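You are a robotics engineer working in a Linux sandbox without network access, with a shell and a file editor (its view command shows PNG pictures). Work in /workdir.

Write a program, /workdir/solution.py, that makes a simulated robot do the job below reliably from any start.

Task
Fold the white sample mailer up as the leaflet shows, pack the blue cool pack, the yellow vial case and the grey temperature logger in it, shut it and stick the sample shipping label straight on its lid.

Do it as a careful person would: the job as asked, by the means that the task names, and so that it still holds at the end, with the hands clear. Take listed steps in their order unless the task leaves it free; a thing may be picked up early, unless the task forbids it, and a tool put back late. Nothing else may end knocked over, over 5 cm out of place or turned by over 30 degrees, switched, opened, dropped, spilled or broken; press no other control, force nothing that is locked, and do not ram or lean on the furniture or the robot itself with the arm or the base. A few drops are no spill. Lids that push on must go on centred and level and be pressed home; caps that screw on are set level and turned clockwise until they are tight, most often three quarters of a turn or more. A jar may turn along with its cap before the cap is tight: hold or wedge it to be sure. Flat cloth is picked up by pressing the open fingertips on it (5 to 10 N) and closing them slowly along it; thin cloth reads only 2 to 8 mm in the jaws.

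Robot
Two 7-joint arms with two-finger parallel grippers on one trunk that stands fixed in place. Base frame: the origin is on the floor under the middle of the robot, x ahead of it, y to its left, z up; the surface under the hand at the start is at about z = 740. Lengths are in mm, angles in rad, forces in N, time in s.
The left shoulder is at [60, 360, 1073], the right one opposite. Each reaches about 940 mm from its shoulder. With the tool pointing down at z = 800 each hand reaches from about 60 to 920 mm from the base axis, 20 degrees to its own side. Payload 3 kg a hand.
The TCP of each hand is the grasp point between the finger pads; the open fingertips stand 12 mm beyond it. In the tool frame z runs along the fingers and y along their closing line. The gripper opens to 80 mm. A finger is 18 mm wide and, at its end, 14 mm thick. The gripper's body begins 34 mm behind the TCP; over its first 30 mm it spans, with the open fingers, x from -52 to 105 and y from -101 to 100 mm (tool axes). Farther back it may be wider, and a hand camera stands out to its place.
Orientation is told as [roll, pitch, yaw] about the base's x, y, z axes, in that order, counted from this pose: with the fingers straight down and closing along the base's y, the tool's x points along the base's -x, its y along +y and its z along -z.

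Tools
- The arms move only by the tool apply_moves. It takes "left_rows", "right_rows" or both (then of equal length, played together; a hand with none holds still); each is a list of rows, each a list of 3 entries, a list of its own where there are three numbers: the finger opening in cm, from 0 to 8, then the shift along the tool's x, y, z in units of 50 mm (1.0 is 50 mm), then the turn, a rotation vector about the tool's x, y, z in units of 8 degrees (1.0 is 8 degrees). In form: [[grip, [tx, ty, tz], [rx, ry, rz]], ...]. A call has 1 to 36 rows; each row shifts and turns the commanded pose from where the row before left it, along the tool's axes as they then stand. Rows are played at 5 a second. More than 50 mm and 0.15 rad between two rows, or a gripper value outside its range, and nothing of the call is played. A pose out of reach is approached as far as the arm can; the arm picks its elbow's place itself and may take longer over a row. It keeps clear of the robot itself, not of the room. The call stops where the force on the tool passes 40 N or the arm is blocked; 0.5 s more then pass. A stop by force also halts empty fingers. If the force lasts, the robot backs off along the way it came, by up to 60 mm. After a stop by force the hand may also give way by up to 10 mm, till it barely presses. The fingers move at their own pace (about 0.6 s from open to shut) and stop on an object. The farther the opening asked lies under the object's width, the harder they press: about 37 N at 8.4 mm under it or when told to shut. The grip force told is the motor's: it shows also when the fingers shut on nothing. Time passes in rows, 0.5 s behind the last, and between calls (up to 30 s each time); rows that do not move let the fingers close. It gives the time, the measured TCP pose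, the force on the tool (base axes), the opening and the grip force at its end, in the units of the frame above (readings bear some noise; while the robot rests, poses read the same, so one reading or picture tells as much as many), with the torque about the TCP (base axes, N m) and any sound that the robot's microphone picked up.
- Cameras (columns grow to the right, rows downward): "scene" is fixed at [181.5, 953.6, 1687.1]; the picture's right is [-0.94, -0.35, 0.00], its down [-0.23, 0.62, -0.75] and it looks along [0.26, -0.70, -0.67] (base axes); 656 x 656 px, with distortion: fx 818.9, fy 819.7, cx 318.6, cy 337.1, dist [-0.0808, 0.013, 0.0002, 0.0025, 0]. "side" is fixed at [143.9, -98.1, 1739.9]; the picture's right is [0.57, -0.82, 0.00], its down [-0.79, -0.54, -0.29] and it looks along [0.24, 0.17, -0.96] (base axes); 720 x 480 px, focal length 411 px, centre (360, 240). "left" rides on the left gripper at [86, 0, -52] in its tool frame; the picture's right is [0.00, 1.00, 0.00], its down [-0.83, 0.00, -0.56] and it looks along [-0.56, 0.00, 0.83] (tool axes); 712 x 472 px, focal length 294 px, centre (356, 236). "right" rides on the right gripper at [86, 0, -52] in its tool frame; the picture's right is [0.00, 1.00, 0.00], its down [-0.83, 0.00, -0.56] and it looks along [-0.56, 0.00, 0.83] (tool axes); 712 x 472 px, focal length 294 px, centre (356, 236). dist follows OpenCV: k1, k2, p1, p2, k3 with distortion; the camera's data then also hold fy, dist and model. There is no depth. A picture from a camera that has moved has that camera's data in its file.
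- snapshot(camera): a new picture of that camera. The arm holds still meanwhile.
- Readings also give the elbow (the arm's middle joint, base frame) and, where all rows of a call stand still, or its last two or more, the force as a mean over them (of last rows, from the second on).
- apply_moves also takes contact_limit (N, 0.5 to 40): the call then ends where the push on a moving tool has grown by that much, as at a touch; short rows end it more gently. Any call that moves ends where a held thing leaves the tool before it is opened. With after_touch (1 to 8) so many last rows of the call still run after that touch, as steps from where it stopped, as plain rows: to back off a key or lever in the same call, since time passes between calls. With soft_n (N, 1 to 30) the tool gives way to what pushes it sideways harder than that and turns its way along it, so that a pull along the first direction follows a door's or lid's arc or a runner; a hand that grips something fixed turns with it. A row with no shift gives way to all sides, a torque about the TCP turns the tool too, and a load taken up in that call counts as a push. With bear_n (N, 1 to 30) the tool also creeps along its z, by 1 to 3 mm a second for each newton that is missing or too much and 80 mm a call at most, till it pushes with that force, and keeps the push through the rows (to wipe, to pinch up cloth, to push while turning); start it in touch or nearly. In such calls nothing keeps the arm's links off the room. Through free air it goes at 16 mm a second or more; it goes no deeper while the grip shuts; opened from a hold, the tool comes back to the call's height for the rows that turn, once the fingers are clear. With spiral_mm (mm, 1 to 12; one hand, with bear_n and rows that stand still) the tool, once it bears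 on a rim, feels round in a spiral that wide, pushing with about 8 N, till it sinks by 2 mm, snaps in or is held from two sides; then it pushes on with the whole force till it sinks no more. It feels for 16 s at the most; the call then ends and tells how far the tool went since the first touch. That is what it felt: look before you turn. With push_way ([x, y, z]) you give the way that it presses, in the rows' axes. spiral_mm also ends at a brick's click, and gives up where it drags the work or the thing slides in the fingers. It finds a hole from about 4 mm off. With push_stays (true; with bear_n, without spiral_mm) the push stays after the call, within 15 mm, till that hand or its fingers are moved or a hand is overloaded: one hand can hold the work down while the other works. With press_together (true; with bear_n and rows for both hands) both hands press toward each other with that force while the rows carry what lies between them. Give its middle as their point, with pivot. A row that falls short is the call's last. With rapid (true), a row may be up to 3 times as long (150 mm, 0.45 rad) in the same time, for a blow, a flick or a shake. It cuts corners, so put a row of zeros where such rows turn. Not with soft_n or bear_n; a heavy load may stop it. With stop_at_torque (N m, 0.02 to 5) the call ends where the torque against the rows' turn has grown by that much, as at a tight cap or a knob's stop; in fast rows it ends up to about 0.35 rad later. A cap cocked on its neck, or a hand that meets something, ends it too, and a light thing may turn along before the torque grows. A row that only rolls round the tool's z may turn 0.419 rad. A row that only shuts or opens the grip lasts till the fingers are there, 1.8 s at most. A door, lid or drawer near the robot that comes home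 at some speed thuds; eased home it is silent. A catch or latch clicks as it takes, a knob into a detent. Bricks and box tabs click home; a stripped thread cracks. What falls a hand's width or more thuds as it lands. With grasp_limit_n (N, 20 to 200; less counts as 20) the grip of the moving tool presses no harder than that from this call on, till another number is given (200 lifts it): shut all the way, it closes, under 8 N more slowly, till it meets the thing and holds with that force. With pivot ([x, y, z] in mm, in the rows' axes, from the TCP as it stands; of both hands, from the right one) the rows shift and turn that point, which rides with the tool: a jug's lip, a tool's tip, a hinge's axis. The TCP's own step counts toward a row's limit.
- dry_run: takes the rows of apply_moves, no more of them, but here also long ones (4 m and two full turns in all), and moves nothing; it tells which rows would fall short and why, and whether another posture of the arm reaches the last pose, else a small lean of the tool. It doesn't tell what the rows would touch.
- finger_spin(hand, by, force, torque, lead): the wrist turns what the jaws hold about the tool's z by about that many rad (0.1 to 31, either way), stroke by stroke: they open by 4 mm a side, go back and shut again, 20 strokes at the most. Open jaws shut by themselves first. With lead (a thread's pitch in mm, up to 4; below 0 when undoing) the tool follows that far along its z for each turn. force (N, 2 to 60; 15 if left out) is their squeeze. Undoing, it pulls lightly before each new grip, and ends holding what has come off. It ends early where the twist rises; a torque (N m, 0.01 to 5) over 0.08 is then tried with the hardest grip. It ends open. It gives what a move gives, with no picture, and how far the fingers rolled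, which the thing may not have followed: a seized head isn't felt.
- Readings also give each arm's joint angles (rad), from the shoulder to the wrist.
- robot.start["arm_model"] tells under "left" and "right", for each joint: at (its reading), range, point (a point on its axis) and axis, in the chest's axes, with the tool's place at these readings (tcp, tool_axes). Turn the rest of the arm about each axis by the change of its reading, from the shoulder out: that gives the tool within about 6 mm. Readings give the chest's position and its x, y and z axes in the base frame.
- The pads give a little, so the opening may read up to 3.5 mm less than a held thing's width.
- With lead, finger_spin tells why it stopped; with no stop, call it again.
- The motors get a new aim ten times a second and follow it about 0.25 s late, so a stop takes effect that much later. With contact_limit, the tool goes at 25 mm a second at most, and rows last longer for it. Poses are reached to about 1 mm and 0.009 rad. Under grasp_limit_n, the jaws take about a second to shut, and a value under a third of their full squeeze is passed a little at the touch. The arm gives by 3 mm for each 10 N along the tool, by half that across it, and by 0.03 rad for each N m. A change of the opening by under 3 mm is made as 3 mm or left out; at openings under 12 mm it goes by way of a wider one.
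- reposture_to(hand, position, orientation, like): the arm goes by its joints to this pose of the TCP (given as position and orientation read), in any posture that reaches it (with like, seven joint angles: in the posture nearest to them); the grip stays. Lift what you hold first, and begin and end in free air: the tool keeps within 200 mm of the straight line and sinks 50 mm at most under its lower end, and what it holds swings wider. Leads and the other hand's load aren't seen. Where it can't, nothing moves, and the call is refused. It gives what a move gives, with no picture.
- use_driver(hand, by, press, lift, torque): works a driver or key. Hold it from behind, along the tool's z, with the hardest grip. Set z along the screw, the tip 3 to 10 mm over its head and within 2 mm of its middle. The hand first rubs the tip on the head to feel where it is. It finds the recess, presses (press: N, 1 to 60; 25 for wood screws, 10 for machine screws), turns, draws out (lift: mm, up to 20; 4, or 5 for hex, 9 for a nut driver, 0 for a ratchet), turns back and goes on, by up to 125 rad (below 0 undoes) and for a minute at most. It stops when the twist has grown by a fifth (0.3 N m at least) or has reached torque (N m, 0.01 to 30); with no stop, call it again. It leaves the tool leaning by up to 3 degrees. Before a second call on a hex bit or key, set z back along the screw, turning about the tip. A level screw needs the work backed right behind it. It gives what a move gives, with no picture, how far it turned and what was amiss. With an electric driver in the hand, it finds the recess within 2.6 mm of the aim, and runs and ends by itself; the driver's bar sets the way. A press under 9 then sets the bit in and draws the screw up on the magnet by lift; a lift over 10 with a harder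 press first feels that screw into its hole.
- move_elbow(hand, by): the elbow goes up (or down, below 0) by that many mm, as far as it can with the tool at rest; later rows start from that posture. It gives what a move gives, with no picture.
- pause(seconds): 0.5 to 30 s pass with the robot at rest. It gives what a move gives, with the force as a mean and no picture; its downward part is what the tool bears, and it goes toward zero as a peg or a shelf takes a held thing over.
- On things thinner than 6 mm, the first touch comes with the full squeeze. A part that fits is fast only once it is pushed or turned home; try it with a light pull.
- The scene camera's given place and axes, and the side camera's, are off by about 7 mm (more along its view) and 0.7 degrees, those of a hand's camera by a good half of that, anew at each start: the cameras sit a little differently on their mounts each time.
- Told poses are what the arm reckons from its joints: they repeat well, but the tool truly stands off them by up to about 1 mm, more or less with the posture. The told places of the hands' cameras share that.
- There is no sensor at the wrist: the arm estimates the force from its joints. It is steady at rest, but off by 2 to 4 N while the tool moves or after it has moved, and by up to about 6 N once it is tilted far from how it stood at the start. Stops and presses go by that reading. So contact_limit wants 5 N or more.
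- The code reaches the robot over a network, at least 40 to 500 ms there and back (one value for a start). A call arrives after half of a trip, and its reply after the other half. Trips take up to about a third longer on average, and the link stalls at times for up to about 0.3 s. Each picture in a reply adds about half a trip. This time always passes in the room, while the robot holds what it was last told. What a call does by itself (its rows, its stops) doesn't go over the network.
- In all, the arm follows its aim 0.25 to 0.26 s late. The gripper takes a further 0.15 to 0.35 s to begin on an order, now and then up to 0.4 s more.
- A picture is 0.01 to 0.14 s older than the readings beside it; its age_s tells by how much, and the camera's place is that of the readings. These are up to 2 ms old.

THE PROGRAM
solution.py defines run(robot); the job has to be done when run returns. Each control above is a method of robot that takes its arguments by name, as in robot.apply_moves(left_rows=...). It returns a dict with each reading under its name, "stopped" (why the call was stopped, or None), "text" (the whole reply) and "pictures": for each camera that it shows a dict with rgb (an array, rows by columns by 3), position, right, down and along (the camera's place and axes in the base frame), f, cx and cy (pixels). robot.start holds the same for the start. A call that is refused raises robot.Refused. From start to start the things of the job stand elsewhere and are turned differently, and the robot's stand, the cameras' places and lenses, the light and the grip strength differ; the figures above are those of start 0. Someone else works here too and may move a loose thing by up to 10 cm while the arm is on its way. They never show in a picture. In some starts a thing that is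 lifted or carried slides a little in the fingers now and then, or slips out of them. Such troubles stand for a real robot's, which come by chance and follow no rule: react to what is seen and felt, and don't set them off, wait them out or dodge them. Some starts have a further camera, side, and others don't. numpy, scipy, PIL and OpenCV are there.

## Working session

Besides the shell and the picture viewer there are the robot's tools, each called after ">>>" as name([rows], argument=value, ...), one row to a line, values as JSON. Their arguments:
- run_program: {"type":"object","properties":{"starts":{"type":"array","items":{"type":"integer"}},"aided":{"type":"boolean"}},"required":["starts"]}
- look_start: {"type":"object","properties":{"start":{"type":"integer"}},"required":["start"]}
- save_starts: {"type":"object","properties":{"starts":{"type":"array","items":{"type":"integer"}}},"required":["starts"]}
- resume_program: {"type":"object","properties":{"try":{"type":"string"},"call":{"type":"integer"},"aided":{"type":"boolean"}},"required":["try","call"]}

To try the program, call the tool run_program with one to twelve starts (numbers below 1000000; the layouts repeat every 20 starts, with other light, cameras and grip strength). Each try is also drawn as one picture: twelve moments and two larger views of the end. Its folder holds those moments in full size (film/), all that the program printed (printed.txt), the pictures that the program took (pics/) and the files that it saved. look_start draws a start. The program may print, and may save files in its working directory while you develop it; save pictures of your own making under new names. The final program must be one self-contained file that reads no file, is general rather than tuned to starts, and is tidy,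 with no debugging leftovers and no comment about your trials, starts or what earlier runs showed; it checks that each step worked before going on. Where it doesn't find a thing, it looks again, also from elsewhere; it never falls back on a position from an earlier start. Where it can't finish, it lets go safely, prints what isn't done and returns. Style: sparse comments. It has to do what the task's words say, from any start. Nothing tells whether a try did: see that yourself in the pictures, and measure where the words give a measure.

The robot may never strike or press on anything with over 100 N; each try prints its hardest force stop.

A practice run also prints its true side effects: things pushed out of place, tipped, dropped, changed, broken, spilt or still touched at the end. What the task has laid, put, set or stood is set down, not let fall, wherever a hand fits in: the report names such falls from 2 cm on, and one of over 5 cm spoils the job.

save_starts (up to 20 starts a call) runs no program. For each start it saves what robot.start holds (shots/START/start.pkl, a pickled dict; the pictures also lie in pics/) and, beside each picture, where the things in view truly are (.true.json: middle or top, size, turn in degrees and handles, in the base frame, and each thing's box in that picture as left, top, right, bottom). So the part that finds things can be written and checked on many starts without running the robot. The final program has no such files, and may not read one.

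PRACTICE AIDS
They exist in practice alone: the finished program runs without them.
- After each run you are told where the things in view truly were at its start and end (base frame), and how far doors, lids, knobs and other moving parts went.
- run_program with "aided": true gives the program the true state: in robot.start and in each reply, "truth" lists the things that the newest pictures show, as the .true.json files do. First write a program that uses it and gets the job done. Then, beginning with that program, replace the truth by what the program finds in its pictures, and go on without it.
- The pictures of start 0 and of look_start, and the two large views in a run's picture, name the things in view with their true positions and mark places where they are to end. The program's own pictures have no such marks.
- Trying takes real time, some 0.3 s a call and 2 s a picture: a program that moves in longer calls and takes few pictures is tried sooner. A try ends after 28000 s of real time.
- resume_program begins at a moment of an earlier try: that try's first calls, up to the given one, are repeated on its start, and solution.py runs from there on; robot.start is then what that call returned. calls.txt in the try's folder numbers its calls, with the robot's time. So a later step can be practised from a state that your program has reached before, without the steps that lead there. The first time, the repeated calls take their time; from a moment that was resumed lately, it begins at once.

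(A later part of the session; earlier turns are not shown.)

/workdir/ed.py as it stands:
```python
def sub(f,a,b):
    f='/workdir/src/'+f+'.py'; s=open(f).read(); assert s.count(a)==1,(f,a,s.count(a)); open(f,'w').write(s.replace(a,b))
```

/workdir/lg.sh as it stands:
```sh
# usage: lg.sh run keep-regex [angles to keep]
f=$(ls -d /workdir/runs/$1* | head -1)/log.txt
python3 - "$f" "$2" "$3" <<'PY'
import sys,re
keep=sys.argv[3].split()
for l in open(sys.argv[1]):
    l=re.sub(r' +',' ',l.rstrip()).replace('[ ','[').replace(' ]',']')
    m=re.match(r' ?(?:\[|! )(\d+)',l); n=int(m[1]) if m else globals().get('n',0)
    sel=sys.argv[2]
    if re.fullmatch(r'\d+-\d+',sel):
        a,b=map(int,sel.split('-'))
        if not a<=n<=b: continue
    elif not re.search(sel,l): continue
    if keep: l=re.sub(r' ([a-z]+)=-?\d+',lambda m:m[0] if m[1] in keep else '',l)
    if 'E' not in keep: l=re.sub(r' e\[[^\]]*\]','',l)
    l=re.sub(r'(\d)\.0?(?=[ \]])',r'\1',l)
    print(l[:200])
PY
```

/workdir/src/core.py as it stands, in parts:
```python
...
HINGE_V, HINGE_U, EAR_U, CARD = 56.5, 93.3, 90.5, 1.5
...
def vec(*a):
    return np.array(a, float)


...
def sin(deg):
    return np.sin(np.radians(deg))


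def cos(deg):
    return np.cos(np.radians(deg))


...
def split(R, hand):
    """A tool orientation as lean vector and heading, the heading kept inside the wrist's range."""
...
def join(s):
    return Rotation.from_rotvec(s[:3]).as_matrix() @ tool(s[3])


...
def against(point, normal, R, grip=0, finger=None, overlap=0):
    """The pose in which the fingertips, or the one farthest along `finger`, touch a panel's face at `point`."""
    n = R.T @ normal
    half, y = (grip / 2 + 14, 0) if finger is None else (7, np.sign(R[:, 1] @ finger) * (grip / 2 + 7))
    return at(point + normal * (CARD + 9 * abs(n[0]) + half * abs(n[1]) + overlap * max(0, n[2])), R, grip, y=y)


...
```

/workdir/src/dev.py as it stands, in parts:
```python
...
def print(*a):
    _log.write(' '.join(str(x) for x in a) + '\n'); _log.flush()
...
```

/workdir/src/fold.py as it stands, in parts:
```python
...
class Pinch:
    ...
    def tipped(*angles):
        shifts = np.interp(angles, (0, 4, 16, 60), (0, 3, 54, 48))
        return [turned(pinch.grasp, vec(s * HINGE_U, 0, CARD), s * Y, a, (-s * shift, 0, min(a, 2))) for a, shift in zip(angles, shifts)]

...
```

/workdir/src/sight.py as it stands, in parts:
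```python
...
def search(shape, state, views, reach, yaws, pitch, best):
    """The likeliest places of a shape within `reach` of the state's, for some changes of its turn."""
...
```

```bash
cd /workdir; sed -i 's/elif l.startswith((" ink"," fly")) or "heard: click" in l: pass/elif l.startswith((" ink"," fly")) or "heard: click" in l or (" ! " in l and "held thing" in l): pass/' sum.sh; bash sum.sh 094 | sed 's/; the commanded pose.*//'
```

```text
== runs/094_start108
 |-1:SURVEY 401.2 [559.2 -40.3 244.6] start [494.2 0. -90.] home [499.2 10. -90.]  |0:
  clearing the bench: the load slipped out of the fingers
 |1: 
   ! 88 stopped in row 14 (right hand): force at 40 N
   fit reach 14 worth 0.21 [495.2 -0.7 270.4]
   fit reach 154 worth 0.82 [495.2 -1.3 246.6]
   76 |2: 76,39 |3: 78,1 |4: 76,71,87,85 |5: 76,72,87,86 |6: 29 |7: 89,91,90,90,89 |8: 29 |9: 89,90,90,90,88 |10:  |11:  |12:
  packing the logger: the load slipped out of the fingers
   |13: 0,96 |14: 1,98,49 |15: 91,88 |16:
   refused 520 reposture_to it found no way there; nothing moved inspect_label lay_label
 90 |17: 89
  DONE fly.r1
== runs/094_start109
 |-1:SURVEY 400.3 [518. -63.9 246.4] start [493.3 0. -90.] home [528.3 50. -90.]  |0: |1:   76 |2: 76,36 |3: 77,3 |4:  76,71,87,84 |5: 76,71,86,86 |6: 30 |7: 89,90,90,90,88 |8: 27 |9: 91,90,90,89,89 |10:  |11:  |12:  |13: 1,96 |14: 1,98,51 |15: 92,88 |16: 107 |17: 107
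  DONE fly.r1 fly.r6
== runs/094_start110
 |-1:SURVEY 301.3 [483.6 -27.3 -63.4] start [394.3 35. -90.] home [554.3 125. -90.]  |0:
   ! 38 stopped in row 7 (left hand): the force on the tool changed by as much as was asked
  clearing the bench: stopped in row 7 (left hand): the force on the tool changed by as much as was asked
 |1:   78 |2: 78,37 |3: 78,1 |4:  78,73,86,87 |5: 78,73,87,87 |6: 23 |7: 88,91,90,89,88 |8: 29 |9: 89,91,88,90,89 |10:  |11:  |12:  |13: 1,95 |14: -0,99,50 |15: 92,88 |16: 92 |17: 105
  DONE
== runs/094_start111
 |-1:SURVEY 352.3 [461.1 -40.2 265.4] start [445.3 0. -90.] home [505.3 20. -90.]  |0:
  clearing the bench: the fingers missed the vial case
 |1:   77 |2: 77,37 |3: 78,1 |4: 
   ! 194 stopped in row 5 (right hand): force at 40 N
  folding the left ears: stopped in row 5 (right hand): force at 40 N
   ! 197 stopped in row 1 (right hand): force at 40 N
 76,73,88,88 |5: 77,73,86,86 |6: 31 |7:
   ! 271 stopped in row 2 (right hand): force at 40 N
 90,90,89,90,88 |8: 28 |9:
   ! 321 stopped in row 3 (left hand): force at 40 N
  locking the left wall: stopped in row 3 (left hand): force at 40 N
 91,90,29,-1,-1
   ! 349 stopped in row 3 (left hand): force at 40 N
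  locking the left wall: stopped in row 3 (left hand): force at 40 N
 90,90,29,-1,-1
   ! 377 stopped in row 3 (left hand): force at 40 N
  locking the left wall: stopped in row 3 (left hand): force at 40 N
 89,90,29,-0,-0
   ! 417 stopped in row 2 (left hand): force at 40 N
 90,90,90,90,89 |10:
  packing the cool pack: the cool pack is not where it was
   |11:  |12:  |13: -0,97 |14: 0,98,50 |15: 91,85 |16: 90 |17: 90
  DONE fly.r1
== runs/094_start112
 |-1:SURVEY 251.0 [388.1 -8.8 -87.3] start [344.1 65. -90.] home [479.1 185. -90.]  |0:
  clearing the bench: the load slipped out of the fingers
 |1:   76 |2: 75,38 |3: 77,2 w0.64 |4:  75,73,87,88 |5: 76,72,87,86 |6: 29 |7:
   ! 275 stopped in row 3 (right hand): force at 40 N
 77,77,80,116,90 rw:80/51 77,76,76,90,90 lfe:88/70 lbe:86/68 rfe:86/74 rw:76/41 77,76,82,89,89 lfe:88/70 lbe:86/72  lfe:88/70 lbe:86/72 77,77,52,92,91 lfe:88/72 lbe:86/78
  GIVEUP locking the right wall locking the right wall failed 4 times carry.l4
== runs/094_start113
 |-1:SURVEY 351.1 [505.3 -28.5 240.2] start [444.1 0. -90.] home [534.1 60. -90.]  |0: |1: 
   ! 53 stopped in row 15 (right hand): force at 40 N
   fit reach 14 worth 0.22 [445.8 0.8 270.1]
   fit reach 154 worth 0.82 [446.1 -1. 244.8]
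   76 |2: 76,35 |3: 78,1 |4:  76,73,87,87 |5: 75,72,86,88 |6: 26 |7: 89,90,91,89,89 lfe:87/78 |8: 20 |9: 90,90,90,91,89 |10:
  packing the cool pack: the cool pack is not where it was
   |11:  |12:  |13: -0,97 |14: 1,100,51 |15: 92,87 |16:
   refused 496 reposture_to it found no way there; nothing moved inspect_label lay_label
   refused 498 reposture_to it found no way there; nothing moved inspect_label lay_label
   refused 500 reposture_to it found no way there; nothing moved inspect_label lay_label
 90 |17: 91
  DONE fly.r6
== runs/094_start114
 |-1:SURVEY 301.6 [458.7 -129.7 265.8] start [394.6 0. -90.] home [524.6 45. -90.]  |0: |1:   77 |2: 77,36 |3: 78,1 |4:  76,72,88,85 |5: 76,73,87,89 |6: 31 |7:
   ! 241 stopped in row 2 (right hand): force at 40 N
 88,90,90,89,88 |8: 26 |9: 89,90,89,90,89 |10:  |11:  |12:  |13: 2,97 |14: 0,97,52 |15: 92,88 |16:
   refused 472 reposture_to it found no way there; nothing moved inspect_label lay_label
   refused 474 reposture_to it found no way there; nothing moved inspect_label lay_label
   refused 476 reposture_to it found no way there; nothing moved inspect_label lay_label
 92 |17: 92
  DONE fly.r6
== runs/094_start115
 |-1:SURVEY 400.9 [541.9 -59. 255.1] start [494. 0. -90.] home [494. 0. -90.]  |0: |1:    76 |2: 76,37 |3: 78,1 |4: 76,72,87,87 |5: 76,73,88,88 |6: 31 |7:
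   ! 230 stopped in row 5 (left hand): force at 40 N
 90,90,90,90,89 |8: 29 |9:
   ! 274 stopped in row 3 (left hand): force at 40 N
  locking the left wall: stopped in row 3 (left hand): force at 40 N
 90,90,29,-0,-0
   ! 302 stopped in row 3 (left hand): force at 40 N
  locking the left wall: stopped in row 3 (left hand): force at 40 N
 90,90,29,-0,0
   ! 330 stopped in row 3 (left hand): force at 40 N
  locking the left wall: stopped in row 3 (left hand): force at 40 N
 90,90,29,0,0
   ! 358 stopped in row 3 (left hand): force at 40 N
  locking the left wall: stopped in row 3 (left hand): force at 40 N
 91,90,29,-0,0
  GIVEUP locking the left wall locking the left wall failed 4 times fly.r1
== runs/094_start116
 |-1:SURVEY 400.9 [650.5 -53.7 124.7] start [493.9 0. -90.] home [493.9 -20. -90.]  |0:
   ! 28 stopped in row 2 (left hand): the force on the tool changed by as much as was asked
 |1: 
   ! 66 stopped in row 26 (right hand): force at 40 N
   fit reach 14 worth 0.14 [565.3 9.8 178.]
   fit reach 154 worth 0.26 [520. 14.6 141.9]
   fit reach 14 worth 0.28 [507.2 3. 135.7]
     77 |2: 77,37 |3: 78,1 |4:  77,72,88,87 |5: 77,72,88,86 |6: 29 |7:
   ! 284 stopped in row 3 (right hand): force at 40 N
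  locking the right wall: stopped in row 3 (right hand): force at 40 N
 69,73,30,0,0 88,88,90,90,88 |8: 29 |9:
   ! 374 stopped in row 2 (left hand): force at 40 N
 90,89,90,88,89 90,89,90,90,88 |10:  |11:  |12:
  packing the logger: the logger is not where it was
   |13: 2,97 |14: 1,97,51 |15: 92,87 |16:
   refused 606 reposture_to it found no way there; nothing moved inspect_label lay_label
   refused 608 reposture_to it found no way there; nothing moved inspect_label lay_label
   refused 609 reposture_to it found no way there; nothing moved inspect_label lay_label
   refused 611 reposture_to it found no way there; nothing moved inspect_label lay_label
   refused 612 reposture_to it found no way there; nothing moved inspect_label lay_label
   refused 614 reposture_to it found no way there; nothing moved inspect_label lay_label
   refused 615 reposture_to it found no way there; nothing moved inspect_label lay_label
   refused 617 reposture_to it found no way there; nothing moved inspect_label lay_label
   refused 618 reposture_to it found no way there; nothing moved inspect_label lay_label
   refused 620 reposture_to it found no way there; nothing moved inspect_label lay_label
   refused 621 reposture_to it found no way there; nothing moved inspect_label lay_label
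   refused 623 reposture_to it found no way there; nothing moved inspect_label lay_label
   refused 624 reposture_to it found no way there; nothing moved inspect_label lay_label
   refused 626 reposture_to it found no way there; nothing moved inspect_label lay_label
   refused 628 reposture_to it found no way there; nothing moved inspect_label lay_label
   refused 630 reposture_to it found no way there; nothing moved inspect_label lay_label
   refused 631 reposture_to it found no way there; nothing moved inspect_label lay_label
   ! 633 right hand OOR: row 11 (row 11: joint 4 at its end (1 is at the shoulder); short by 32.0 mm and 0.087 rad)
   refused 633 reposture_to it found no way there; nothing moved inspect_label lay_label
   refused 634 reposture_to it found no way there; nothing moved inspect_label lay_label
   refused 636 reposture_to it found no way there; nothing moved inspect_label lay_label
   refused 638 reposture_to it found no way there; nothing moved inspect_label lay_label
   refused 639 reposture_to it found no way there; nothing moved inspect_label lay_label
   ! 641 right hand OOR: row 11 (row 11: joint 3, 4 at its end (1 is at the shoulder); short by 20.0 mm and 0.052 rad)
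   refused 641 reposture_to it found no way there; nothing moved inspect_label lay_label
   refused 643 reposture_to it found no way there; nothing moved inspect_label lay_label
   refused 645 reposture_to it found no way there; nothing moved inspect_label lay_label
   refused 647 reposture_to it found no way there; nothing moved inspect_label lay_label
   refused 649 reposture_to it found no way there; nothing moved inspect_label lay_label
   refused 651 reposture_to it found no way there; nothing moved inspect_label lay_label
   refused 653 reposture_to it found no way there; nothing moved inspect_label lay_label
   refused 655 reposture_to it found no way there; nothing moved inspect_label lay_label
   ! 658 right hand OOR: row 3 (row 3: the arm would meet the robot's body; short by 9.0 mm and 0.017 rad)
  laying the label on the lid: out of reach, approached as far as the arm can: row 3 (row 3: the arm would meet the robot's body; sh
   ! 661 right hand OOR: row 1 (row 1: the arm would meet the robot's body; short by 10.0 mm and 0.035 rad)
   refused 664 reposture_to it found no way there; nothing moved both_sides look
   refused 666 reposture_to it found no way there; nothing moved both_sides look
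   refused 667 reposture_to it found no way there; nothing moved both_sides look
   refused 669 reposture_to it found no way there; nothing moved both_sides look
   refused 670 reposture_to it found no way there; nothing moved both_sides look
   refused 672 reposture_to it found no way there; nothing moved both_sides look
 91 90 |17: 90
  DONE fly.r4 fly.r3
== runs/094_start117
 |-1:SURVEY 352.0 [438.6 33.4 -90.] start [445.1 40. -90.] home [560.1 115. -90.]  |0: |1:   77 |2: 77,38 |3: 78,1 |4:
   ! 146 right hand OOR: row 3 (row 3: joint 6, 7 at its end (1 is at the shoulder); short by 11.0 mm and 0.0 rad)
  76,65,80,88 |5: 76,63,83,88 |6: 31 |7: 88,88,90,90,89 |8: 28 |9:
   ! 286 stopped in row 3 (left hand): force at 40 N
  locking the left wall: stopped in row 3 (left hand): force at 40 N
 90,88,28,-0,-0 90,89,90,90,88 |10:  |11:
  packing the vial case: the vial case is not where it was
   |12:  |13: 2,96 |14: 1,97,48 |15: 92,87 |16: 92 |17: 92
  DONE fly.r1 fly.r6
== runs/094_start118
 |-1:SURVEY 400.7 [535.5 30.4 -64.8] start [493.7 55. -90.] home [558.7 120. -90.]  |0: |1:   76 |2: 76,38 |3: 78,1 |4:  75,72,86,87 |5: 75,73,88,87 |6: 27 |7: 89,91,90,89,88 |8: 26 |9: 91,90,89,90,88 |10:  |11:  |12:  |13: 0,96 |14: 0,98,50 |15: 92,87 |16: 103 |17: 103
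  DONE
== runs/094_start119
 |-1:SURVEY 350.0 [458.7 -79.6 246.8] start [443.1 0. -90.] home [493.1 0. -90.]  |0:
  clearing the bench: the fingers missed the vial case
   ! 64 stopped in row 2 (left hand): the force on the tool changed by as much as was asked
 |1:   76 |2: 75,37 |3: 78,1 |4:  76,73,87,87 |5: 76,72,88,86 |6: 28 |7:
   ! 270 stopped in row 3 (right hand): force at 40 N
 76,77,76,4,-0 rw:76/51
   fit reach 14 worth 0.32 [487.6 -16.6 -87.3]
   fit reach 154 worth 0.60 [493.2 -44.6 -67.]
   fit reach 14 worth 0.58 [492.4 -43.4 -67.]
 76,59,46,4,5  rw:46/24 76,64,21,4,32 lfe:82/72 rfe:72/85 76,74,9,19,31 lfe:82/69 rfe:72/85 rbe:87/79
  GIVEUP locking the right wall locking the right wall failed 4 times fly.r6
```

```bash
cd /workdir; ./lg.sh 094_start115 "268-277" "low liw E" | cut -c1-200; echo; ./lg.sh 094_start115 "224-233" "row riw E" | cut -c1-200; echo;  ./lg.sh 094_start116 "279-285" "row riw E" | cut -c1-200; echo; ./lg.sh 094_start112 "266-281" "row riw rwt rfe rbe fw bw E" | cut -c1-220
```

```text
[268 fly:330] r[58.6 -67.8 138.5] e[0.6 -0.8 0.5] F[3 1 1] g40 | box [0.6 1 1] y-0 t0
[270 __init__:988] r[59.1 -56.8 48.3] e[1.1 0.2 0.3] F[3 1 1] g40 | box [0.6 1 1] y-0 t0
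[271 __init__:989] r[58.5 -57.1 47.9] e[0.5 -0.1 -0.1] F[1 0 0] g3 | box [-0.4 -1 2] y-0 t0
[272 steady:1000] r[59 -55.7 47.8] e[1 0.8 3.8] F[2 -1 11] g3 | box [0.6 0 1] y-0 t0
[273 roll_side:1187] l[-284.7 -7.2 127] e[0.5 0.8 -0.2] F[-1 0 2] g80 r[59 -55.7 47.8] e[1 0.8 3.8] F[2 0 9] g3 | box [0.6 0 2] y-0 t0 liw=1
 ! 274 stopped in row 3 (left hand): the force on the tool passed its limit at 40 N
[274 roll_side:1189] l[-267.1 -7.2 46.6] e[-1.9 0.8 9.4] F[-1 0 3] g80 | box [0.6 1 2] y-0 t0 liw=1
[275 restore:256] r[58.7 -56.1 47.7] e[0.7 0.4 3.7] F[3 1 9] g3 | box [-0.4 0 2] y-0 t1 liw=1
locking the left wall: stopped in row 3 (left hand): the force on the tool passed its limit at 40 N (the readings are from after the stop); the commanded pose is now the measured one
[276 back_out:274] l[-267 -7.4 45.5] e[-1.8 0.6 8.3] F[-4 -3 26] g79 r[58.6 -56.2 47.7] e[0.6 0.3 3.7] F[4 1 10] g3 | box [-0.4 0 2] y-0 t1 liw=1
[277 back_out:274] l[-272 -8.3 65.9] e[-0.3 -0.6 -1.2] F[-1 -1 1] g80 r[58.5 -56 47.7] e[0.5 0.5 3.7] F[3 1 9] g3 | box [-0.4 0 2] y-0 t0 liw=1

[224 roll_side:1191] l[-91.1 0.7 64.5] e[0.6 0.4 0] F[0 -3 15] g44 r[103.8 -7.5 47.3] e[-1.1 0.5 2] F[-2 1 2] g80 | box [0.3 0.8 1] y0 t0 riw=39 row=89
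[225 roll_side:1193] l[-91 0.5 64.6] e[0.7 0.2 0.1] F[1 -1 14] g44 r[80.3 -7.9 46.6] e[-0.4 0.1 1.3] F[2 -1 2] g32 | box [0.3 0.8 1] y0 t0 riw=41 row=89
[226 roll_side:1196] l[-91 0.4 64.6] e[0.7 0.1 0.1] F[0 -1 14] g44 r[78.2 -8 32.1] e[-0.3 0 2.1] F[0 0 3] g36 | box [0.3 0.8 1] y0 t0 riw=49 row=89
 ! 227 stopped in row 6 (right hand): the held thing left the tool; the commanded pose is now the measured one
[227 roll_side:1196] l[-91.6 0.6 64.5] e[0.1 0.3 0] F[1 -2 14] g44 r[83.5 -8.1 33.3] e[-1 -0.1 1.3] F[-1 -1 -1] g24 | box [0.3 0.8 2] y0 t0 riw=63 row=89
[228 bear:335] l[-91 0.5 64.7] e[0.6 -0.1 0.2] F[1 -1 12] g44 | box [0.3 0.8 2] y0 t0 riw=62 row=89
[229 roll_side:1196] l[-90.9 0.6 64.5] e[0.1 0.1 -0.2] F[0 -3 15] g44 r[84 -8.1 33.2] e[-0.5 -0.1 1.2] F[-2 -2 1] g24 | box [0.3 0.8 1] y0 t0 riw=62 row=89
 ! 230 stopped in row 5 (left hand): the force on the tool passed its limit at 40 N
[230 roll_side:1196] r[90.7 -7.8 35.6] e[-0.8 0.2 1.6] F[1 0 0] g9 | box [0.3 0.8 2] y0 t0 riw=109 row=90
[231 bear:335] l[-90.5 1.6 64.2] e[0.1 0.4 -1.1] F[-2 -2 14] g44 | box [0.3 0.8 1] y0 t0 riw=109 row=90
[232 roll_side:1196] l[-90.3 1.6 64.3] e[0.2 0 0.1] F[-1 -1 13] g44 r[90.5 -7.7 35.5] e[-1 0.3 8.5] F[5 -5 20] g9 | box [0.3 0.8 1] y0 t0 riw=109 row=90
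[233 roll_side:1196] l[-90.3 1.7 64] e[0.2 0.1 -0.2] F[0 -2 15] g44 r[90.3 -7.7 35.3] e[-1.2 0.3 14.3] F[7 -10 34] g9 | box [0.3 0.8 1] y0 t0 riw=108 row=90

[279 hold_ears:1158] l[-116.1 -0.9 91.4] e[-0.1 0.2 0.4] F[-3 1 0] g80 | box [-1 -0.5 1] y-0.2 t0
[280 hold_ears:1160] l[-91.2 2.5 70.3] e[0.8 0.5 3.3] F[-2 -1 7] g80 | box [-1 -0.5 2] y-0.2 t0
[281 hold_ears:1161] l[-92 0.9 65] e[-0.1 2 4] F[-4 1 11] g44 | box [-1 -0.5 1] y-0.2 t0
[282 bear:335] l[-91.7 1.4 64.8] e[0.2 2.5 3.8] F[-4 1 14] g44 | box [-1 -0.5 1] y-0.2 t0
[283 roll_side:1187] l[-91.5 1.3 64.8] e[0.2 -0.1 0] F[-4 1 14] g44 r[285.6 -7.1 127.6] e[-0.1 0.9 0.8] F[-2 0 -1] g80 | box [-1 -0.5 1] y-0.2 t0 riw=1
 ! 284 stopped in row 3 (right hand): the force on the tool passed its limit at 40 N
[284 roll_side:1189] r[266.6 -6.4 44.8] e[0.9 1.6 8] F[0 0 3] g80 | box [-1 -0.5 1] y-0.2 t0 riw=1
[285 bear:335] l[-91.6 3 65] e[0.2 1.9 -0.7] F[-4 0 14] g44 | box [-1 -0.5 1] y-0.2 t0 riw=1
locking the right wall: stopped in row 3 (right hand): the force on the tool passed its limit at 40 N (the readings are from after the stop); the commanded pose is now the measured one

[266 roll_side:1196] l[-89.9 0.5 64] e[2.3 -0.3 0.1] F[4 1 14] g44 r[91.4 -8.3 31.6] e[-0.1 -0.3 4.6] F[-2 -3 11] g9 | box [1.2 0.1 1] y-0 t0 rbe=90 rfe=90 riw=113 row=90 rwt=67
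[267 roll_side:1196] l[-90 0.5 64] e[2.2 -0.3 0.1] F[4 2 13] g44 r[91.3 -8.3 31.6] e[-0.2 -0.3 10.6] F[3 -8 25] g9 | box [1.2 0.1 1] y-0 t0 rbe=90 rfe=90 riw=113 row=90 rwt=67
[268 roll_side:1196] l[-90.2 0.4 63.9] e[2 -0.4 0] F[3 1 14] g44 r[91.2 -8.4 31.8] e[-0.3 -0.4 10.8] F[-2 -1 0] g18 | box [1.2 0.1 2] y-0 t0 rbe=90 rfe=90 riw=107 row=90 rwt=66
[269 roll_side:1196] l[-90.3 0.5 63.9] e[1.9 -0.3 0] F[3 1 14] g44 r[90.5 -8 28.6] e[-1 0 12.6] F[3 -7 29] g18 | box [1.2 0.1 1] y-0 t0 rbe=90 rfe=90 riw=101 row=90 rwt=72
[270 roll_side:1196] l[-90.5 0.5 63.9] e[1.7 -0.3 0] F[2 0 15] g44 r[91.9 -8.3 32.5] e[0.4 -0.3 -1.5] F[-5 0 -1] g9 | box [2.2 0.1 3] y-0 t1 rbe=90 rfe=90 riw=112 row=90 rwt=68
[271 roll_side:1196] l[-89.9 0.5 63.9] e[2.3 -0.3 0] F[4 1 14] g44 r[92.7 -8.1 29] e[1.2 -0.1 2] F[2 -1 6] g9 | box [2.2 0.1 1] y-0 t0 rbe=90 rfe=90 riw=112 row=90 rwt=68
[272 roll_side:1196] l[-90 0.5 63.9] e[2.2 -0.3 0] F[4 2 13] g44 r[92.6 -8.1 29] e[1.1 -0.1 8] F[6 -5 20] g9 | box [2.2 0.1 1] y-0 t0 rbe=90 rfe=90 riw=112 row=90 rwt=68
[273 roll_side:1196] l[-90.2 0.5 63.8] e[2 -0.3 -0.1] F[4 1 14] g44 r[91.5 -7.3 29.4] e[-0 0.7 8.4] F[-3 -1 1] g18 | box [2.2 0.1 1] y-0 t0 rbe=90 rfe=90 riw=106 row=90 rwt=66
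[274 roll_side:1196] l[-90.3 0.4 63.9] e[1.9 -0.4 0] F[3 2 13] g44 r[91.4 -7.4 28.5] e[-0.1 0.6 12.5] F[2 -6 28] g18 | box [2.2 0.1 1] y-0 t0 rbe=90 rfe=90 riw=100 row=89 rwt=73
 ! 275 stopped in row 3 (right hand): the force on the tool passed its limit at 40 N
[275 roll_side:1196] r[91.5 -6.1 28.7] e[-0 1.9 -5.3] F[1 0 0] g9 | box [1.2 2.1 2] y-0 t0 rbe=90 rfe=90 riw=112 row=90 rwt=68
[276 bear:335] l[-91.3 2 63.6] e[-0.2 0.1 -1.1] F[0 0 14] g44 | box [1.2 2.1 1] y-0 t0 rbe=90 rfe=90 riw=112 row=90 rwt=68
[277 roll_side:1196] l[-91.3 2.1 63.6] e[0 0.1 0] F[0 0 14] g44 r[91.4 -6.2 28.7] e[-0.1 1.8 1.7] F[3 2 4] g9 | box [1.2 1.1 1] y-0 t0 rbe=90 rfe=90 riw=112 row=90 rwt=68
[278 roll_side:1196] l[-91.2 2.1 63.6] e[0.1 0.1 0] F[0 0 14] g44 r[91.4 -6.2 28.7] e[-0.1 1.8 7.7] F[9 -1 18] g9 | box [1.2 1.1 1] y-0 t0 rbe=90 rfe=90 riw=112 row=90 rwt=68
[279 roll_side:1196] l[-91.2 2.2 63.5] e[0.1 0.2 -0.1] F[0 0 13] g44 r[90.6 -6.3 28.7] e[-0.9 1.7 7.7] F[6 0 16] g18 | box [1.2 1.1 1] y-0 t0 rbe=90 rfe=90 riw=104 row=90 rwt=70
[280 roll_side:1196] l[-91.2 2.3 63.5] e[0.1 0.3 -0.1] F[0 0 13] g44 r[90.3 -6.3 28.5] e[-1.2 1.7 12.5] F[11 -4 28] g18 | box [1.2 1.1 1] y-0 t0 rbe=90 rfe=90 riw=102 row=90 rwt=71
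[281 roll_side:1200] l[-91.1 2.4 63.4] e[0.2 0.4 -0.2] F[0 -1 14] g44 r[89.7 -9 34.1] e[-1.8 -1 0.1] F[0 0 -1] g30 | box [1.2 1.1 1] y-0 t0 rbe=90 rfe=89 riw=98 row=89 rwt=65
```

```bash
cd /workdir; ./lg.sh 094_start112 "250-265" "row riw rwt rfe rbe lfe lbe fw bw" | sed 's/ l\[[^]]*\] F\[[^]]*\] g44 r/ r/' | cut -c1-170; echo;  ./lg.sh 094_start119 "245-262" "row riw rwt rfe rbe lfe lbe fw bw" | sed 's/ l\[[^]]*\] F\[[^]]*\] g44 r/ r/'| cut -c1-170; echo; ./lg.sh 094_start118 "hold_ears|roll_side" "row riw rwt rfe rbe lfe lbe fw bw" | head -16 | sed 's/ l\[[^]]*\] F\[[^]]*\] g44 r/ r/'| cut -c1-170
```

```text
[250 fly:330] r[139.4 -21.3 210.9] F[0 0 1] g80 | box [2.6 -0.1 1] y-0.3 t0 lbe=85 lfe=87 rbe=85 rfe=84 riw=1 row=28 rwt=1
 = 0.79 [475.9 184.2 -90] err [0.2 0.1] -0.0
STEP 7 locking the right wall call 252
[253 roll_side:1183] r[280.1 -19.9 222.2] F[0 -1 -1] g80 | box [0.2 0.1 1] y-0 t0 lbe=85 lfe=87 riw=1 rwt=1
[254 hold_ears:1158] l[-116.9 -0.6 91] F[1 -1 2] g80 | box [0.2 0.1 1] y-0 t0 bw=72 fw=76 lbe=85 lfe=87
[255 hold_ears:1160] l[-91.2 2.4 70.3] F[2 1 10] g80 | box [0.2 0.1 2] y-0 t0 bw=72 fw=76 lbe=85 lfe=87
[256 hold_ears:1161] l[-92.3 0.9 64.1] F[-1 1 12] g44 | box [0.2 0.1 1] y-0 t0 bw=92 fw=89 lbe=86 lfe=83
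[257 bear:335] l[-92.2 0.8 63.9] F[-1 1 14] g44 | box [0.2 0.1 1] y-0 t0 bw=92 fw=89 lbe=87 lfe=83
[258 roll_side:1187] r[285.2 -9.1 126.6] F[0 -1 2] g80 | box [0.2 0.1 1] y-0 t0 bw=92 fw=89 lbe=88 lfe=83 riw=1
[259 roll_side:1189] r[265.9 -7.7 37.2] F[0 -1 1] g80 | box [0.2 0.1 1] y-0 t0 bw=92 fw=89 lbe=88 lfe=83 riw=1
[260 roll_side:1190] r[150.1 -8.4 121.1] F[2 -2 0] g80 | box [0.2 0.1 2] y-0 t0 lbe=88 lfe=83 rfe=89 riw=6 row=84 rwt=7
[261 roll_side:1191] r[105.6 -8.2 45.6] F[-1 -1 3] g80 | box [0.2 0.1 1] y-0 t0 lbe=89 lfe=84 rbe=90 rfe=90 riw=75 row=90 rwt=70
[262 roll_side:1193] r[82.1 -8 45.1] F[3 0 3] g32 | box [0.2 0.1 1] y-0 t0 lbe=89 lfe=84 rbe=89 rfe=89 riw=79 row=87 rwt=67
[263 roll_side:1196] r[79.8 -8.3 30.1] F[0 -1 3] g36 | box [0.2 0.1 1] y-0 t0 lbe=89 lfe=84 rbe=89 rfe=89 riw=86 row=87 rwt=65
[264 roll_side:1196] r[85.2 -8.3 31.8] F[-2 -2 1] g22 | box [0.2 0.1 1] y-0 t0 lbe=89 lfe=85 rbe=90 rfe=89 riw=99 row=89 rwt=66
[265 roll_side:1196] r[90.8 -8.6 33.3] F[-6 -1 0] g9 | box [1.2 0.1 2] y-0 t1 lbe=90 lfe=85 rbe=90 rfe=90 riw=114 row=90 rwt=66

[245 release:1006] l[-58 -78.3 147.6] F[0 0 -1] g30 | box [0.4 -0.5 1] y-0.6 t0 bw=72 fw=76 lbe=86 lfe=86 rfe=84
[246 both_sides:784] r[137.8 -22 212.3] F[1 0 0] g80 | box [0.4 -0.5 1] y-0.6 t0 fw=76 lbe=86 lfe=86 rfe=84 riw=1 rwt=1
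[247 fly:325] l[-57.7 -77.9 281.4] F[0 1 -2] g30 | box [0.4 -0.5 1] y-0.6 t0 fw=76 rbe=86 rfe=84 riw=1 row=28 rwt=1
 fly 248 l 0.5 -0.1 -0 2.6 0.6 0.4 -1.2 -> 0.5 -0.3 -0 2.6 0.4 0.6 -1.1 both_sides look
[250 fly:330] l[-138.7 -21.6 210.6] F[0 1 -1] g80 | box [0.4 -0.5 1] y-0.6 t0 lbe=86 lfe=86 rbe=86 rfe=84 riw=1 row=28 rwt=1
 = 0.78 [487.7 -0.8 -90.8] err [0.2 1.3] -0.2
STEP 7 locking the right wall call 252
[253 roll_side:1183] r[279.1 -21.4 223.2] F[-1 -1 -1] g80 | box [0.2 1.3 1] y-0.2 t0 fw=76 lbe=86 lfe=86 riw=1
[254 hold_ears:1158] l[-115.1 -1.5 90.9] F[0 1 -2] g80 | box [0.2 1.3 1] y-0.2 t0 bw=72 fw=76 lbe=86 lfe=86
[255 hold_ears:1160] l[-91.8 1.4 70.2] F[2 0 7] g80 | box [0.2 1.3 2] y-0.2 t0 bw=72 fw=76 lbe=87 lfe=86
[256 hold_ears:1161] l[-92.2 0 64.3] F[-1 1 9] g44 | box [0.2 1.3 1] y-0.2 t0 bw=91 fw=90 lbe=89 lfe=81
[257 bear:335] l[-92.1 0.2 63.8] F[-1 0 13] g44 | box [0.2 1.3 1] y-0.2 t0 bw=91 fw=90 lbe=89 lfe=81
[258 roll_side:1187] r[285.3 -9.2 128] F[-1 1 0] g80 | box [0.2 1.3 1] y-0.2 t0 bw=91 fw=90 lbe=90 lfe=82 riw=1
[259 roll_side:1189] r[266.3 -8.1 35.5] F[1 -1 0] g80 | box [0.2 1.3 1] y-0.2 t0 bw=91 fw=90 lbe=90 lfe=82 riw=1 rwt=1
[260 roll_side:1190] r[148.7 -8.4 120.1] F[3 2 -1] g80 | box [0.2 1.3 1] y-0.2 t0 lbe=90 lfe=82 rfe=89 riw=6 row=85 rwt=6
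[261 roll_side:1191] r[104.1 -9.2 45.1] F[-1 -1 2] g80 | box [0.2 1.3 1] y-0.2 t0 lbe=90 lfe=83 rbe=89 rfe=89 riw=73 row=87 rwt=71
[262 roll_side:1193] r[81.6 -8.7 44.5] F[1 -1 1] g30 | box [0.2 1.3 1] y-0.2 t0 lbe=91 lfe=83 rbe=90 rfe=89 riw=82 row=88 rwt=66

[216 roll_side:1183] r[278.9 -20.8 222.7] F[0 2 -1] g80 | box [0.6 1.4 1] y-0.1 t0 fw=75 lbe=85 lfe=86 riw=1
[217 hold_ears:1158] l[-116.4 -1.3 92.2] F[4 -1 -3] g80 | box [0.6 1.4 1] y-0.1 t0 bw=72 fw=75 lbe=85 lfe=86
[218 hold_ears:1160] l[-92.3 0.4 70.1] F[3 -3 6] g79 | box [0.6 1.4 2] y-0.1 t0 bw=72 fw=75 lbe=86 lfe=86
[219 hold_ears:1161] l[-92.4 -1 64.2] F[3 -4 10] g44 | box [0.6 1.4 1] y-0.1 t0 bw=92 fw=90 lbe=89 lfe=81
[221 roll_side:1187] l[-92.4 -1 63.6] F[3 -5 13] g43 r[286.3 -8.9 126.3] F[-1 1 0] g80 | box [0.6 1.4 1] y-0.1 t0 bw=92 fw=90 lbe=90 lfe=81 riw=1
[222 roll_side:1189] l[-92.3 -1 63.6] F[3 -5 14] g43 r[267.2 -8.4 35.6] F[0 1 1] g80 | box [0.6 1.4 1] y-0.1 t0 bw=92 fw=90 lbe=90 lfe=82 riw=1 rwt=1
[223 roll_side:1190] l[-92.1 -1 63.5] F[3 -4 13] g43 r[149.8 -7.9 122.1] F[1 2 -1] g80 | box [0.6 1.4 2] y-0.1 t0 fw=90 lbe=91 lfe=82 riw=6 row=84 rwt=6
[224 roll_side:1191] l[-92 -0.1 63.3] F[3 -5 14] g43 r[104.3 -7.7 47.2] F[-1 1 4] g80 | box [0.6 1.4 1] y-0.1 t0 lbe=91 lfe=82 rbe=90 rfe=90 riw=38 row=89 rwt=98
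[225 roll_side:1193] l[-91.9 0 63.4] F[3 -6 15] g43 r[80.5 -8.2 46.4] F[0 2 1] g32 | box [0.6 1.4 1] y-0.1 t0 lbe=91 lfe=82 rbe=90 rfe=89 riw=40 row=88 rwt=98
[226 roll_side:1196] l[-91.9 0 63.3] F[3 -5 14] g43 r[78.6 -8.2 31.5] F[0 1 2] g36 | box [0.6 1.4 1] y-0.1 t0 lbe=91 lfe=82 rbe=90 rfe=90 riw=49 row=89 rwt=98
[227 roll_side:1196] l[-91.9 0.1 63.3] F[4 -4 14] g43 r[82.9 -8 33.2] F[-2 2 1] g25 | box [0.6 1.4 1] y-0.1 t0 lbe=92 lfe=83 rbe=90 rfe=90 riw=60 row=90 rwt=98
[229 roll_side:1196] l[-91.9 0.1 63.3] F[4 -4 14] g43 r[84 -8.1 32.7] F[-3 2 2] g25 | box [0.6 1.4 1] y-0.1 t0 lbe=92 lfe=83 rbe=90 rfe=90 riw=61 row=90 rwt=98
[230 roll_side:1196] l[-91.6 0.2 63.3] F[4 -3 14] g43 r[90.8 -7.7 35.3] F[-3 1 4] g9 | box [0.6 1.4 1] y-0.1 t0 lbe=91 lfe=82 rbe=90 rfe=90 riw=110 row=90 rwt=70
[231 roll_side:1196] l[-91.7 0.2 63.4] F[4 -2 13] g43 r[90.8 -7.7 35.3] F[1 -4 19] g9 | box [0.6 1.4 1] y-0.1 t0 lbe=91 lfe=82 rbe=90 rfe=90 riw=110 row=90 rwt=70
[232 roll_side:1196] l[-91.7 0.2 63.4] F[5 -2 13] g43 r[90.7 -7.4 33.4] F[4 -8 28] g10 | box [0.6 1.4 1] y-0.1 t0 lbe=91 lfe=82 rbe=90 rfe=90 riw=100 row=90 rwt=81
[233 roll_side:1196] l[-91.7 0.2 63.3] F[4 -3 14] g43 r[91 -7.7 33.6] F[1 1 0] g18 | box [0.6 1.4 1] y-0.1 t0 lbe=91 lfe=82 rbe=90 rfe=90 riw=98 row=90 rwt=81
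```

```bash
cd /workdir; python3 - <<'E'
from ed import sub
sub('fold','''        lean = min(np.degrees(np.arcsin(1.21 * sin(min(a, 45)) - 0.22)), np.interp(a, (55, 90), (25, 0)))
''','''        lean = np.interp(a, (21, 42, 55, 90), (3, 25, 25, 0))
''')
sub('fold','''        root = vec(s * (HINGE_U - 6.9 * sin(a / 2)), -8, 59.5 + 6.9 * cos(a / 2))
        return against(root + 40 * vec(-s * sin(a), 0, cos(a)), vec(s * cos(a), 0, sin(a)), R, 80, finger=-s * X)
''','''        """On the way the finger nears the root, where its push bends the upper crease rather than the inner one."""
        top, r = (np.interp(a, (0, 60, 105, 135, 145), k) for k in ((0, 30, 95, 95, 72), (40, 40, 17, 15, 40)))
        root = vec(s * (HINGE_U - 6.9 * sin(top)), -8, 59.5 + 6.9 * cos(top))
        return against(root + r * vec(-s * sin(a), 0, cos(a)), vec(s * cos(a), 0, sin(a)), R, 80, finger=-s * X)
''')
sub('fold',"shifts = np.interp(angles, (0, 4, 16, 60), (0, 3, 54, 48))","shifts = np.interp(angles, (0, 4, 16, 63), (0, 3, 56, 50))")
sub('fold',"tipped(0, 4, 16, 27, 38, 49, 60)","tipped(0, 4, 16, 28, 40, 52, 63)")
E
python3 - <<'E'
import glob,re
for f in sorted(glob.glob('/workdir/runs/0[789]*/log.txt')):
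    L=open(f).read().split('\n'); o=[]
    for i,l in enumerate(L):
        m=re.search(r'roll_side:\d+\].* ([lr])\[ *-?10\d\.\d* +-?\d+\.\d* +4\d\.\d*\] e.*g80 \|',l)
        if m:
            h=m[1]; g=lambda k:(re.search(' '+h+k+r'=(-?\d+)',l) or [0,'?'])[1]
            o.append(f"{h}:{g('wt')}/{g('iw')}")
    if o: print(f[14:17]+f[23:-8],' '.join(o),end='; ')
E
echo; grep -E "fly |refused" runs/094_start116/log.txt | grep -E "peel|inspect" | cut -c1-110 | grep -v refused | head -14; ./lg.sh 094_start108 "84-90" zz | cut -c1-200
```

```text
07640 r:99/40; 07652 r:94/49; 08165 r:100/42; 08167 r:98/38; 08174 r:99/41; 084100 r:99/39; 084101 r:99/39; 084102 r:99/42 l:99/41; 084103 r:42/66 r:?/74; 085103 r:83/58 r:47/66 r:17/103; 086103 r:69/74; 087103 r:90/49; 092104 r:1/1 r:?/1 r:8/?; 092105 r:99/40; 092107 r:99/41; 094108 r:99/43; 094110 r:98/42; 094111 r:100/40; 094112 r:70/75 r:41/67 r:12/104; 094113 r:99/42; 094114 r:99/42; 094115 r:99/39; 094116 r:99/41; 094117 r:99/40; 094118 r:98/38; 094119 r:71/73 r:41/68 r:-4/60 r:-3/62; 
  fly 597 r -1.5 1.2 1.0 2.2 -1.9 0.2 -1.1 -> -1.9 1.3 1.6 2.4 -1.4 0.6 -1.5 peel_label lay_label
  fly 608 r -0.7 0.8 0.9 2.5 -1.7 0.8 -0.3 -> -1.4 1.1 2.0 2.5 -1.2 1.5 -0.7 inspect_label lay_label
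  fly 628 r 0.2 0.8 0.9 2.6 -0.9 0.8 0.1 -> -0.6 1.0 2.1 2.6 -0.4 1.5 0.1 inspect_label lay_label
  fly 630 r 0.4 1.1 0.9 2.6 -0.2 0.8 0.0 -> -0.2 1.5 1.6 2.8 -0.3 1.3 0.8 inspect_label lay_label
  fly 638 r 0.4 0.8 1.2 2.9 0.6 0.8 0.2 -> -0.4 0.9 2.0 3.0 0.7 1.1 0.6 inspect_label lay_label
  fly 643 r -0.1 0.7 1.7 2.9 0.8 1.0 0.2 -> -0.4 0.8 2.0 3.0 0.8 1.1 0.5 inspect_label lay_label
  fly 645 r 0.4 0.9 1.0 2.8 -0.3 0.8 -0.7 -> -0.1 1.4 1.8 2.8 -0.3 1.3 -0.1 inspect_label lay_label
  fly 647 r 0.6 1.3 0.8 2.6 -1.2 0.9 -1.3 -> 0.1 1.4 1.9 2.8 -0.4 1.5 -1.1 inspect_label lay_label
  fly 649 r 0.9 1.3 0.7 2.6 -1.3 0.9 -2.0 -> 0.4 1.5 2.0 2.8 -0.5 1.7 -1.8 inspect_label lay_label
  fly 651 r 1.0 1.4 0.8 2.6 -1.4 1.1 -2.5 -> 0.6 1.5 2.0 2.8 -0.5 1.7 -2.3 inspect_label lay_label
  fly 653 r 1.2 1.4 0.8 2.6 -1.4 1.1 -2.8 -> 0.6 1.3 2.1 2.8 -0.3 1.7 -2.7 inspect_label lay_label
  fly 655 r 1.2 1.2 0.9 2.6 -1.3 1.0 -3.0 -> 0.7 1.3 2.0 2.7 -0.5 1.7 -2.9 inspect_label lay_label
  fly 657 r 1.2 1.3 0.8 2.5 -1.4 1.1 -3.2 -> 0.7 1.4 2.0 2.7 -0.6 1.9 -3.1 inspect_label lay_label
  fly 684 r 0.8 0.3 0.0 2.5 -2.1 0.8 1.2 -> 0.3 -0.4 0.0 2.8 -2.1 0.3 0.8 inspect_label lay_label
[85 slide_blank:944] l[-161.3 -71.3 21.1] F[0 2 0] g0 r[160.5 71.3 20.9] F[-2 1 0] g0 | box [0.2 -0.1 1] y-0.6 t0
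[86 slide_blank:945] l[-161.3 -71.3 15.5] F[-1 -1 5] g0 r[160.8 70.8 15.7] F[1 -2 8] g0 | box [0.2 -0.1 1] y-0.6 t0
[87 slide_blank:946] l[-155.9 -66.2 15.4] F[-2 -2 3] g0 r[156.4 67.1 15.8] F[3 4 5] g0 | box [0.2 -0.1 1] y-0.6 t0
 ! 88 stopped in row 14 (right hand): the force on the tool passed its limit at 40 N
[88 slide_blank:948] l[-160.6 -150.2 15.3] F[-3 -3 6] g0 r[147.9 -3.3 17.6] F[6 4 0] g9 | box [-8.4 -72.9 2] y1.4 t0
[89 slide_blank:952] l[-160.3 -149.5 165.5] F[-1 1 -1] g0 r[144.4 -4.3 165.5] F[-1 2 1] g0 | box [-7.5 -74.7 2] y1.4 t0
[90 both_sides:784] l[-138.8 -20.7 211.5] F[-1 1 -2] g80 r[135.3 -20 209.1] F[-1 -1 -1] g80 | box [1 0.8 2] y-24 t0
 fit reach 14 worth 0.21 [495.2 -0.7 270.4]
```

```bash
cd /workdir; ls; wc -l src/*.py; cat mk.sh; cat sum.sh
```

```text
__pycache__
arm.npy
arm.py
c1.py
data.py
dry.json
e1.py
e2.py
e3.py
e4.py
ed.py
eng.py
env.py
exp.py
f1.py
f2.py
f3.py
fake.py
fitarm.py
g1.py
g2.py
geo.py
ik.py
k1.py
k2.py
k3.py
k4.py
k5.py
k6.py
last.sh
lay.py
leaf.py
lg.sh
lib0.py
lid.sh
mk.sh
mont.py
old
packshots.pkl
pics
probe.py
probe2.py
probe3.py
q1.py
r.py
r_full.py
r_lid.py
r_shut.py
rect.py
res.py
runs
shots
solution.py
src
start0
sum.sh
summ.py
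t1.py
t10.py
t11.py
t12.py
t13.py
t14.py
t15.py
t16.py
t2.py
t3.py
t4.py
t5.py
t6.py
t7.py
t8.py
t9.py
top.py
v
x1.py
x2.py
  122 src/cell.py
  349 src/core.py
  101 src/dev.py
   38 src/fit.py
  248 src/fold.py
   94 src/job.py
   96 src/label.py
   92 src/lid.py
  173 src/pack.py
  129 src/plan.py
  322 src/sight.py
 1764 total
cd /workdir; cat src/{core,sight,fit,cell,plan,fold,pack,lid,label,job,dev}.py > solution.py; [ -n "$1" ] && echo "$1" >> solution.py; python3 -m py_compile solution.py
# usage: sum.sh RUN : one short digest per start
cd /workdir; for d in runs/$1*; do echo "== $d"; python3 - $d/log.txt "$2" <<'PY'
import sys,re
out='';J={}
for l in open(sys.argv[1]):
    l=re.sub(r' +',' ',l.rstrip()).replace('[ ','[').replace(' ]',']')
    if l.startswith('['):
        for m in re.finditer(r'J(\w\d):(-?[\d.]+)',l):
            if float(m[2])<0.04: J.setdefault(re.search(r' (\w+):\d+\]',l)[1][:8]+'.'+m[1],1)
        continue
    if l.startswith('STEP'): out+=f" |{l.split()[1]}:"
    elif l.startswith(' ='): out+=' '+','.join(re.findall(r'[a-z]=(-?\d+)',l))+(' w'+l[3:7] if float(l[3:7])<0.68 else '')+''.join(' '+x for x in re.findall(r'\w+:-?\d+/-?\d+',l) if x[:2] not in('rt','ri','lt','li'))
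    elif l.startswith(' #'): out+='\n'+l[:170]+'\n' if sys.argv[2] else ''
    elif l.startswith('SURVEY'): out+=re.sub(r'(\.\d)\d+',r'\1',l[:l.index('mount')])
    elif l.startswith((" ink"," fly")) or "heard: click" in l or (" ! " in l and "held thing" in l): pass
    else: out+='\n  '+l.replace(' (the readings are from after the stop); the commanded pose is now the measured one','').replace('the force on the tool passed its limit','force')[:130]+'\n'
print(re.sub(r'\n+','\n',out).rstrip(), *J)
PY
done
```

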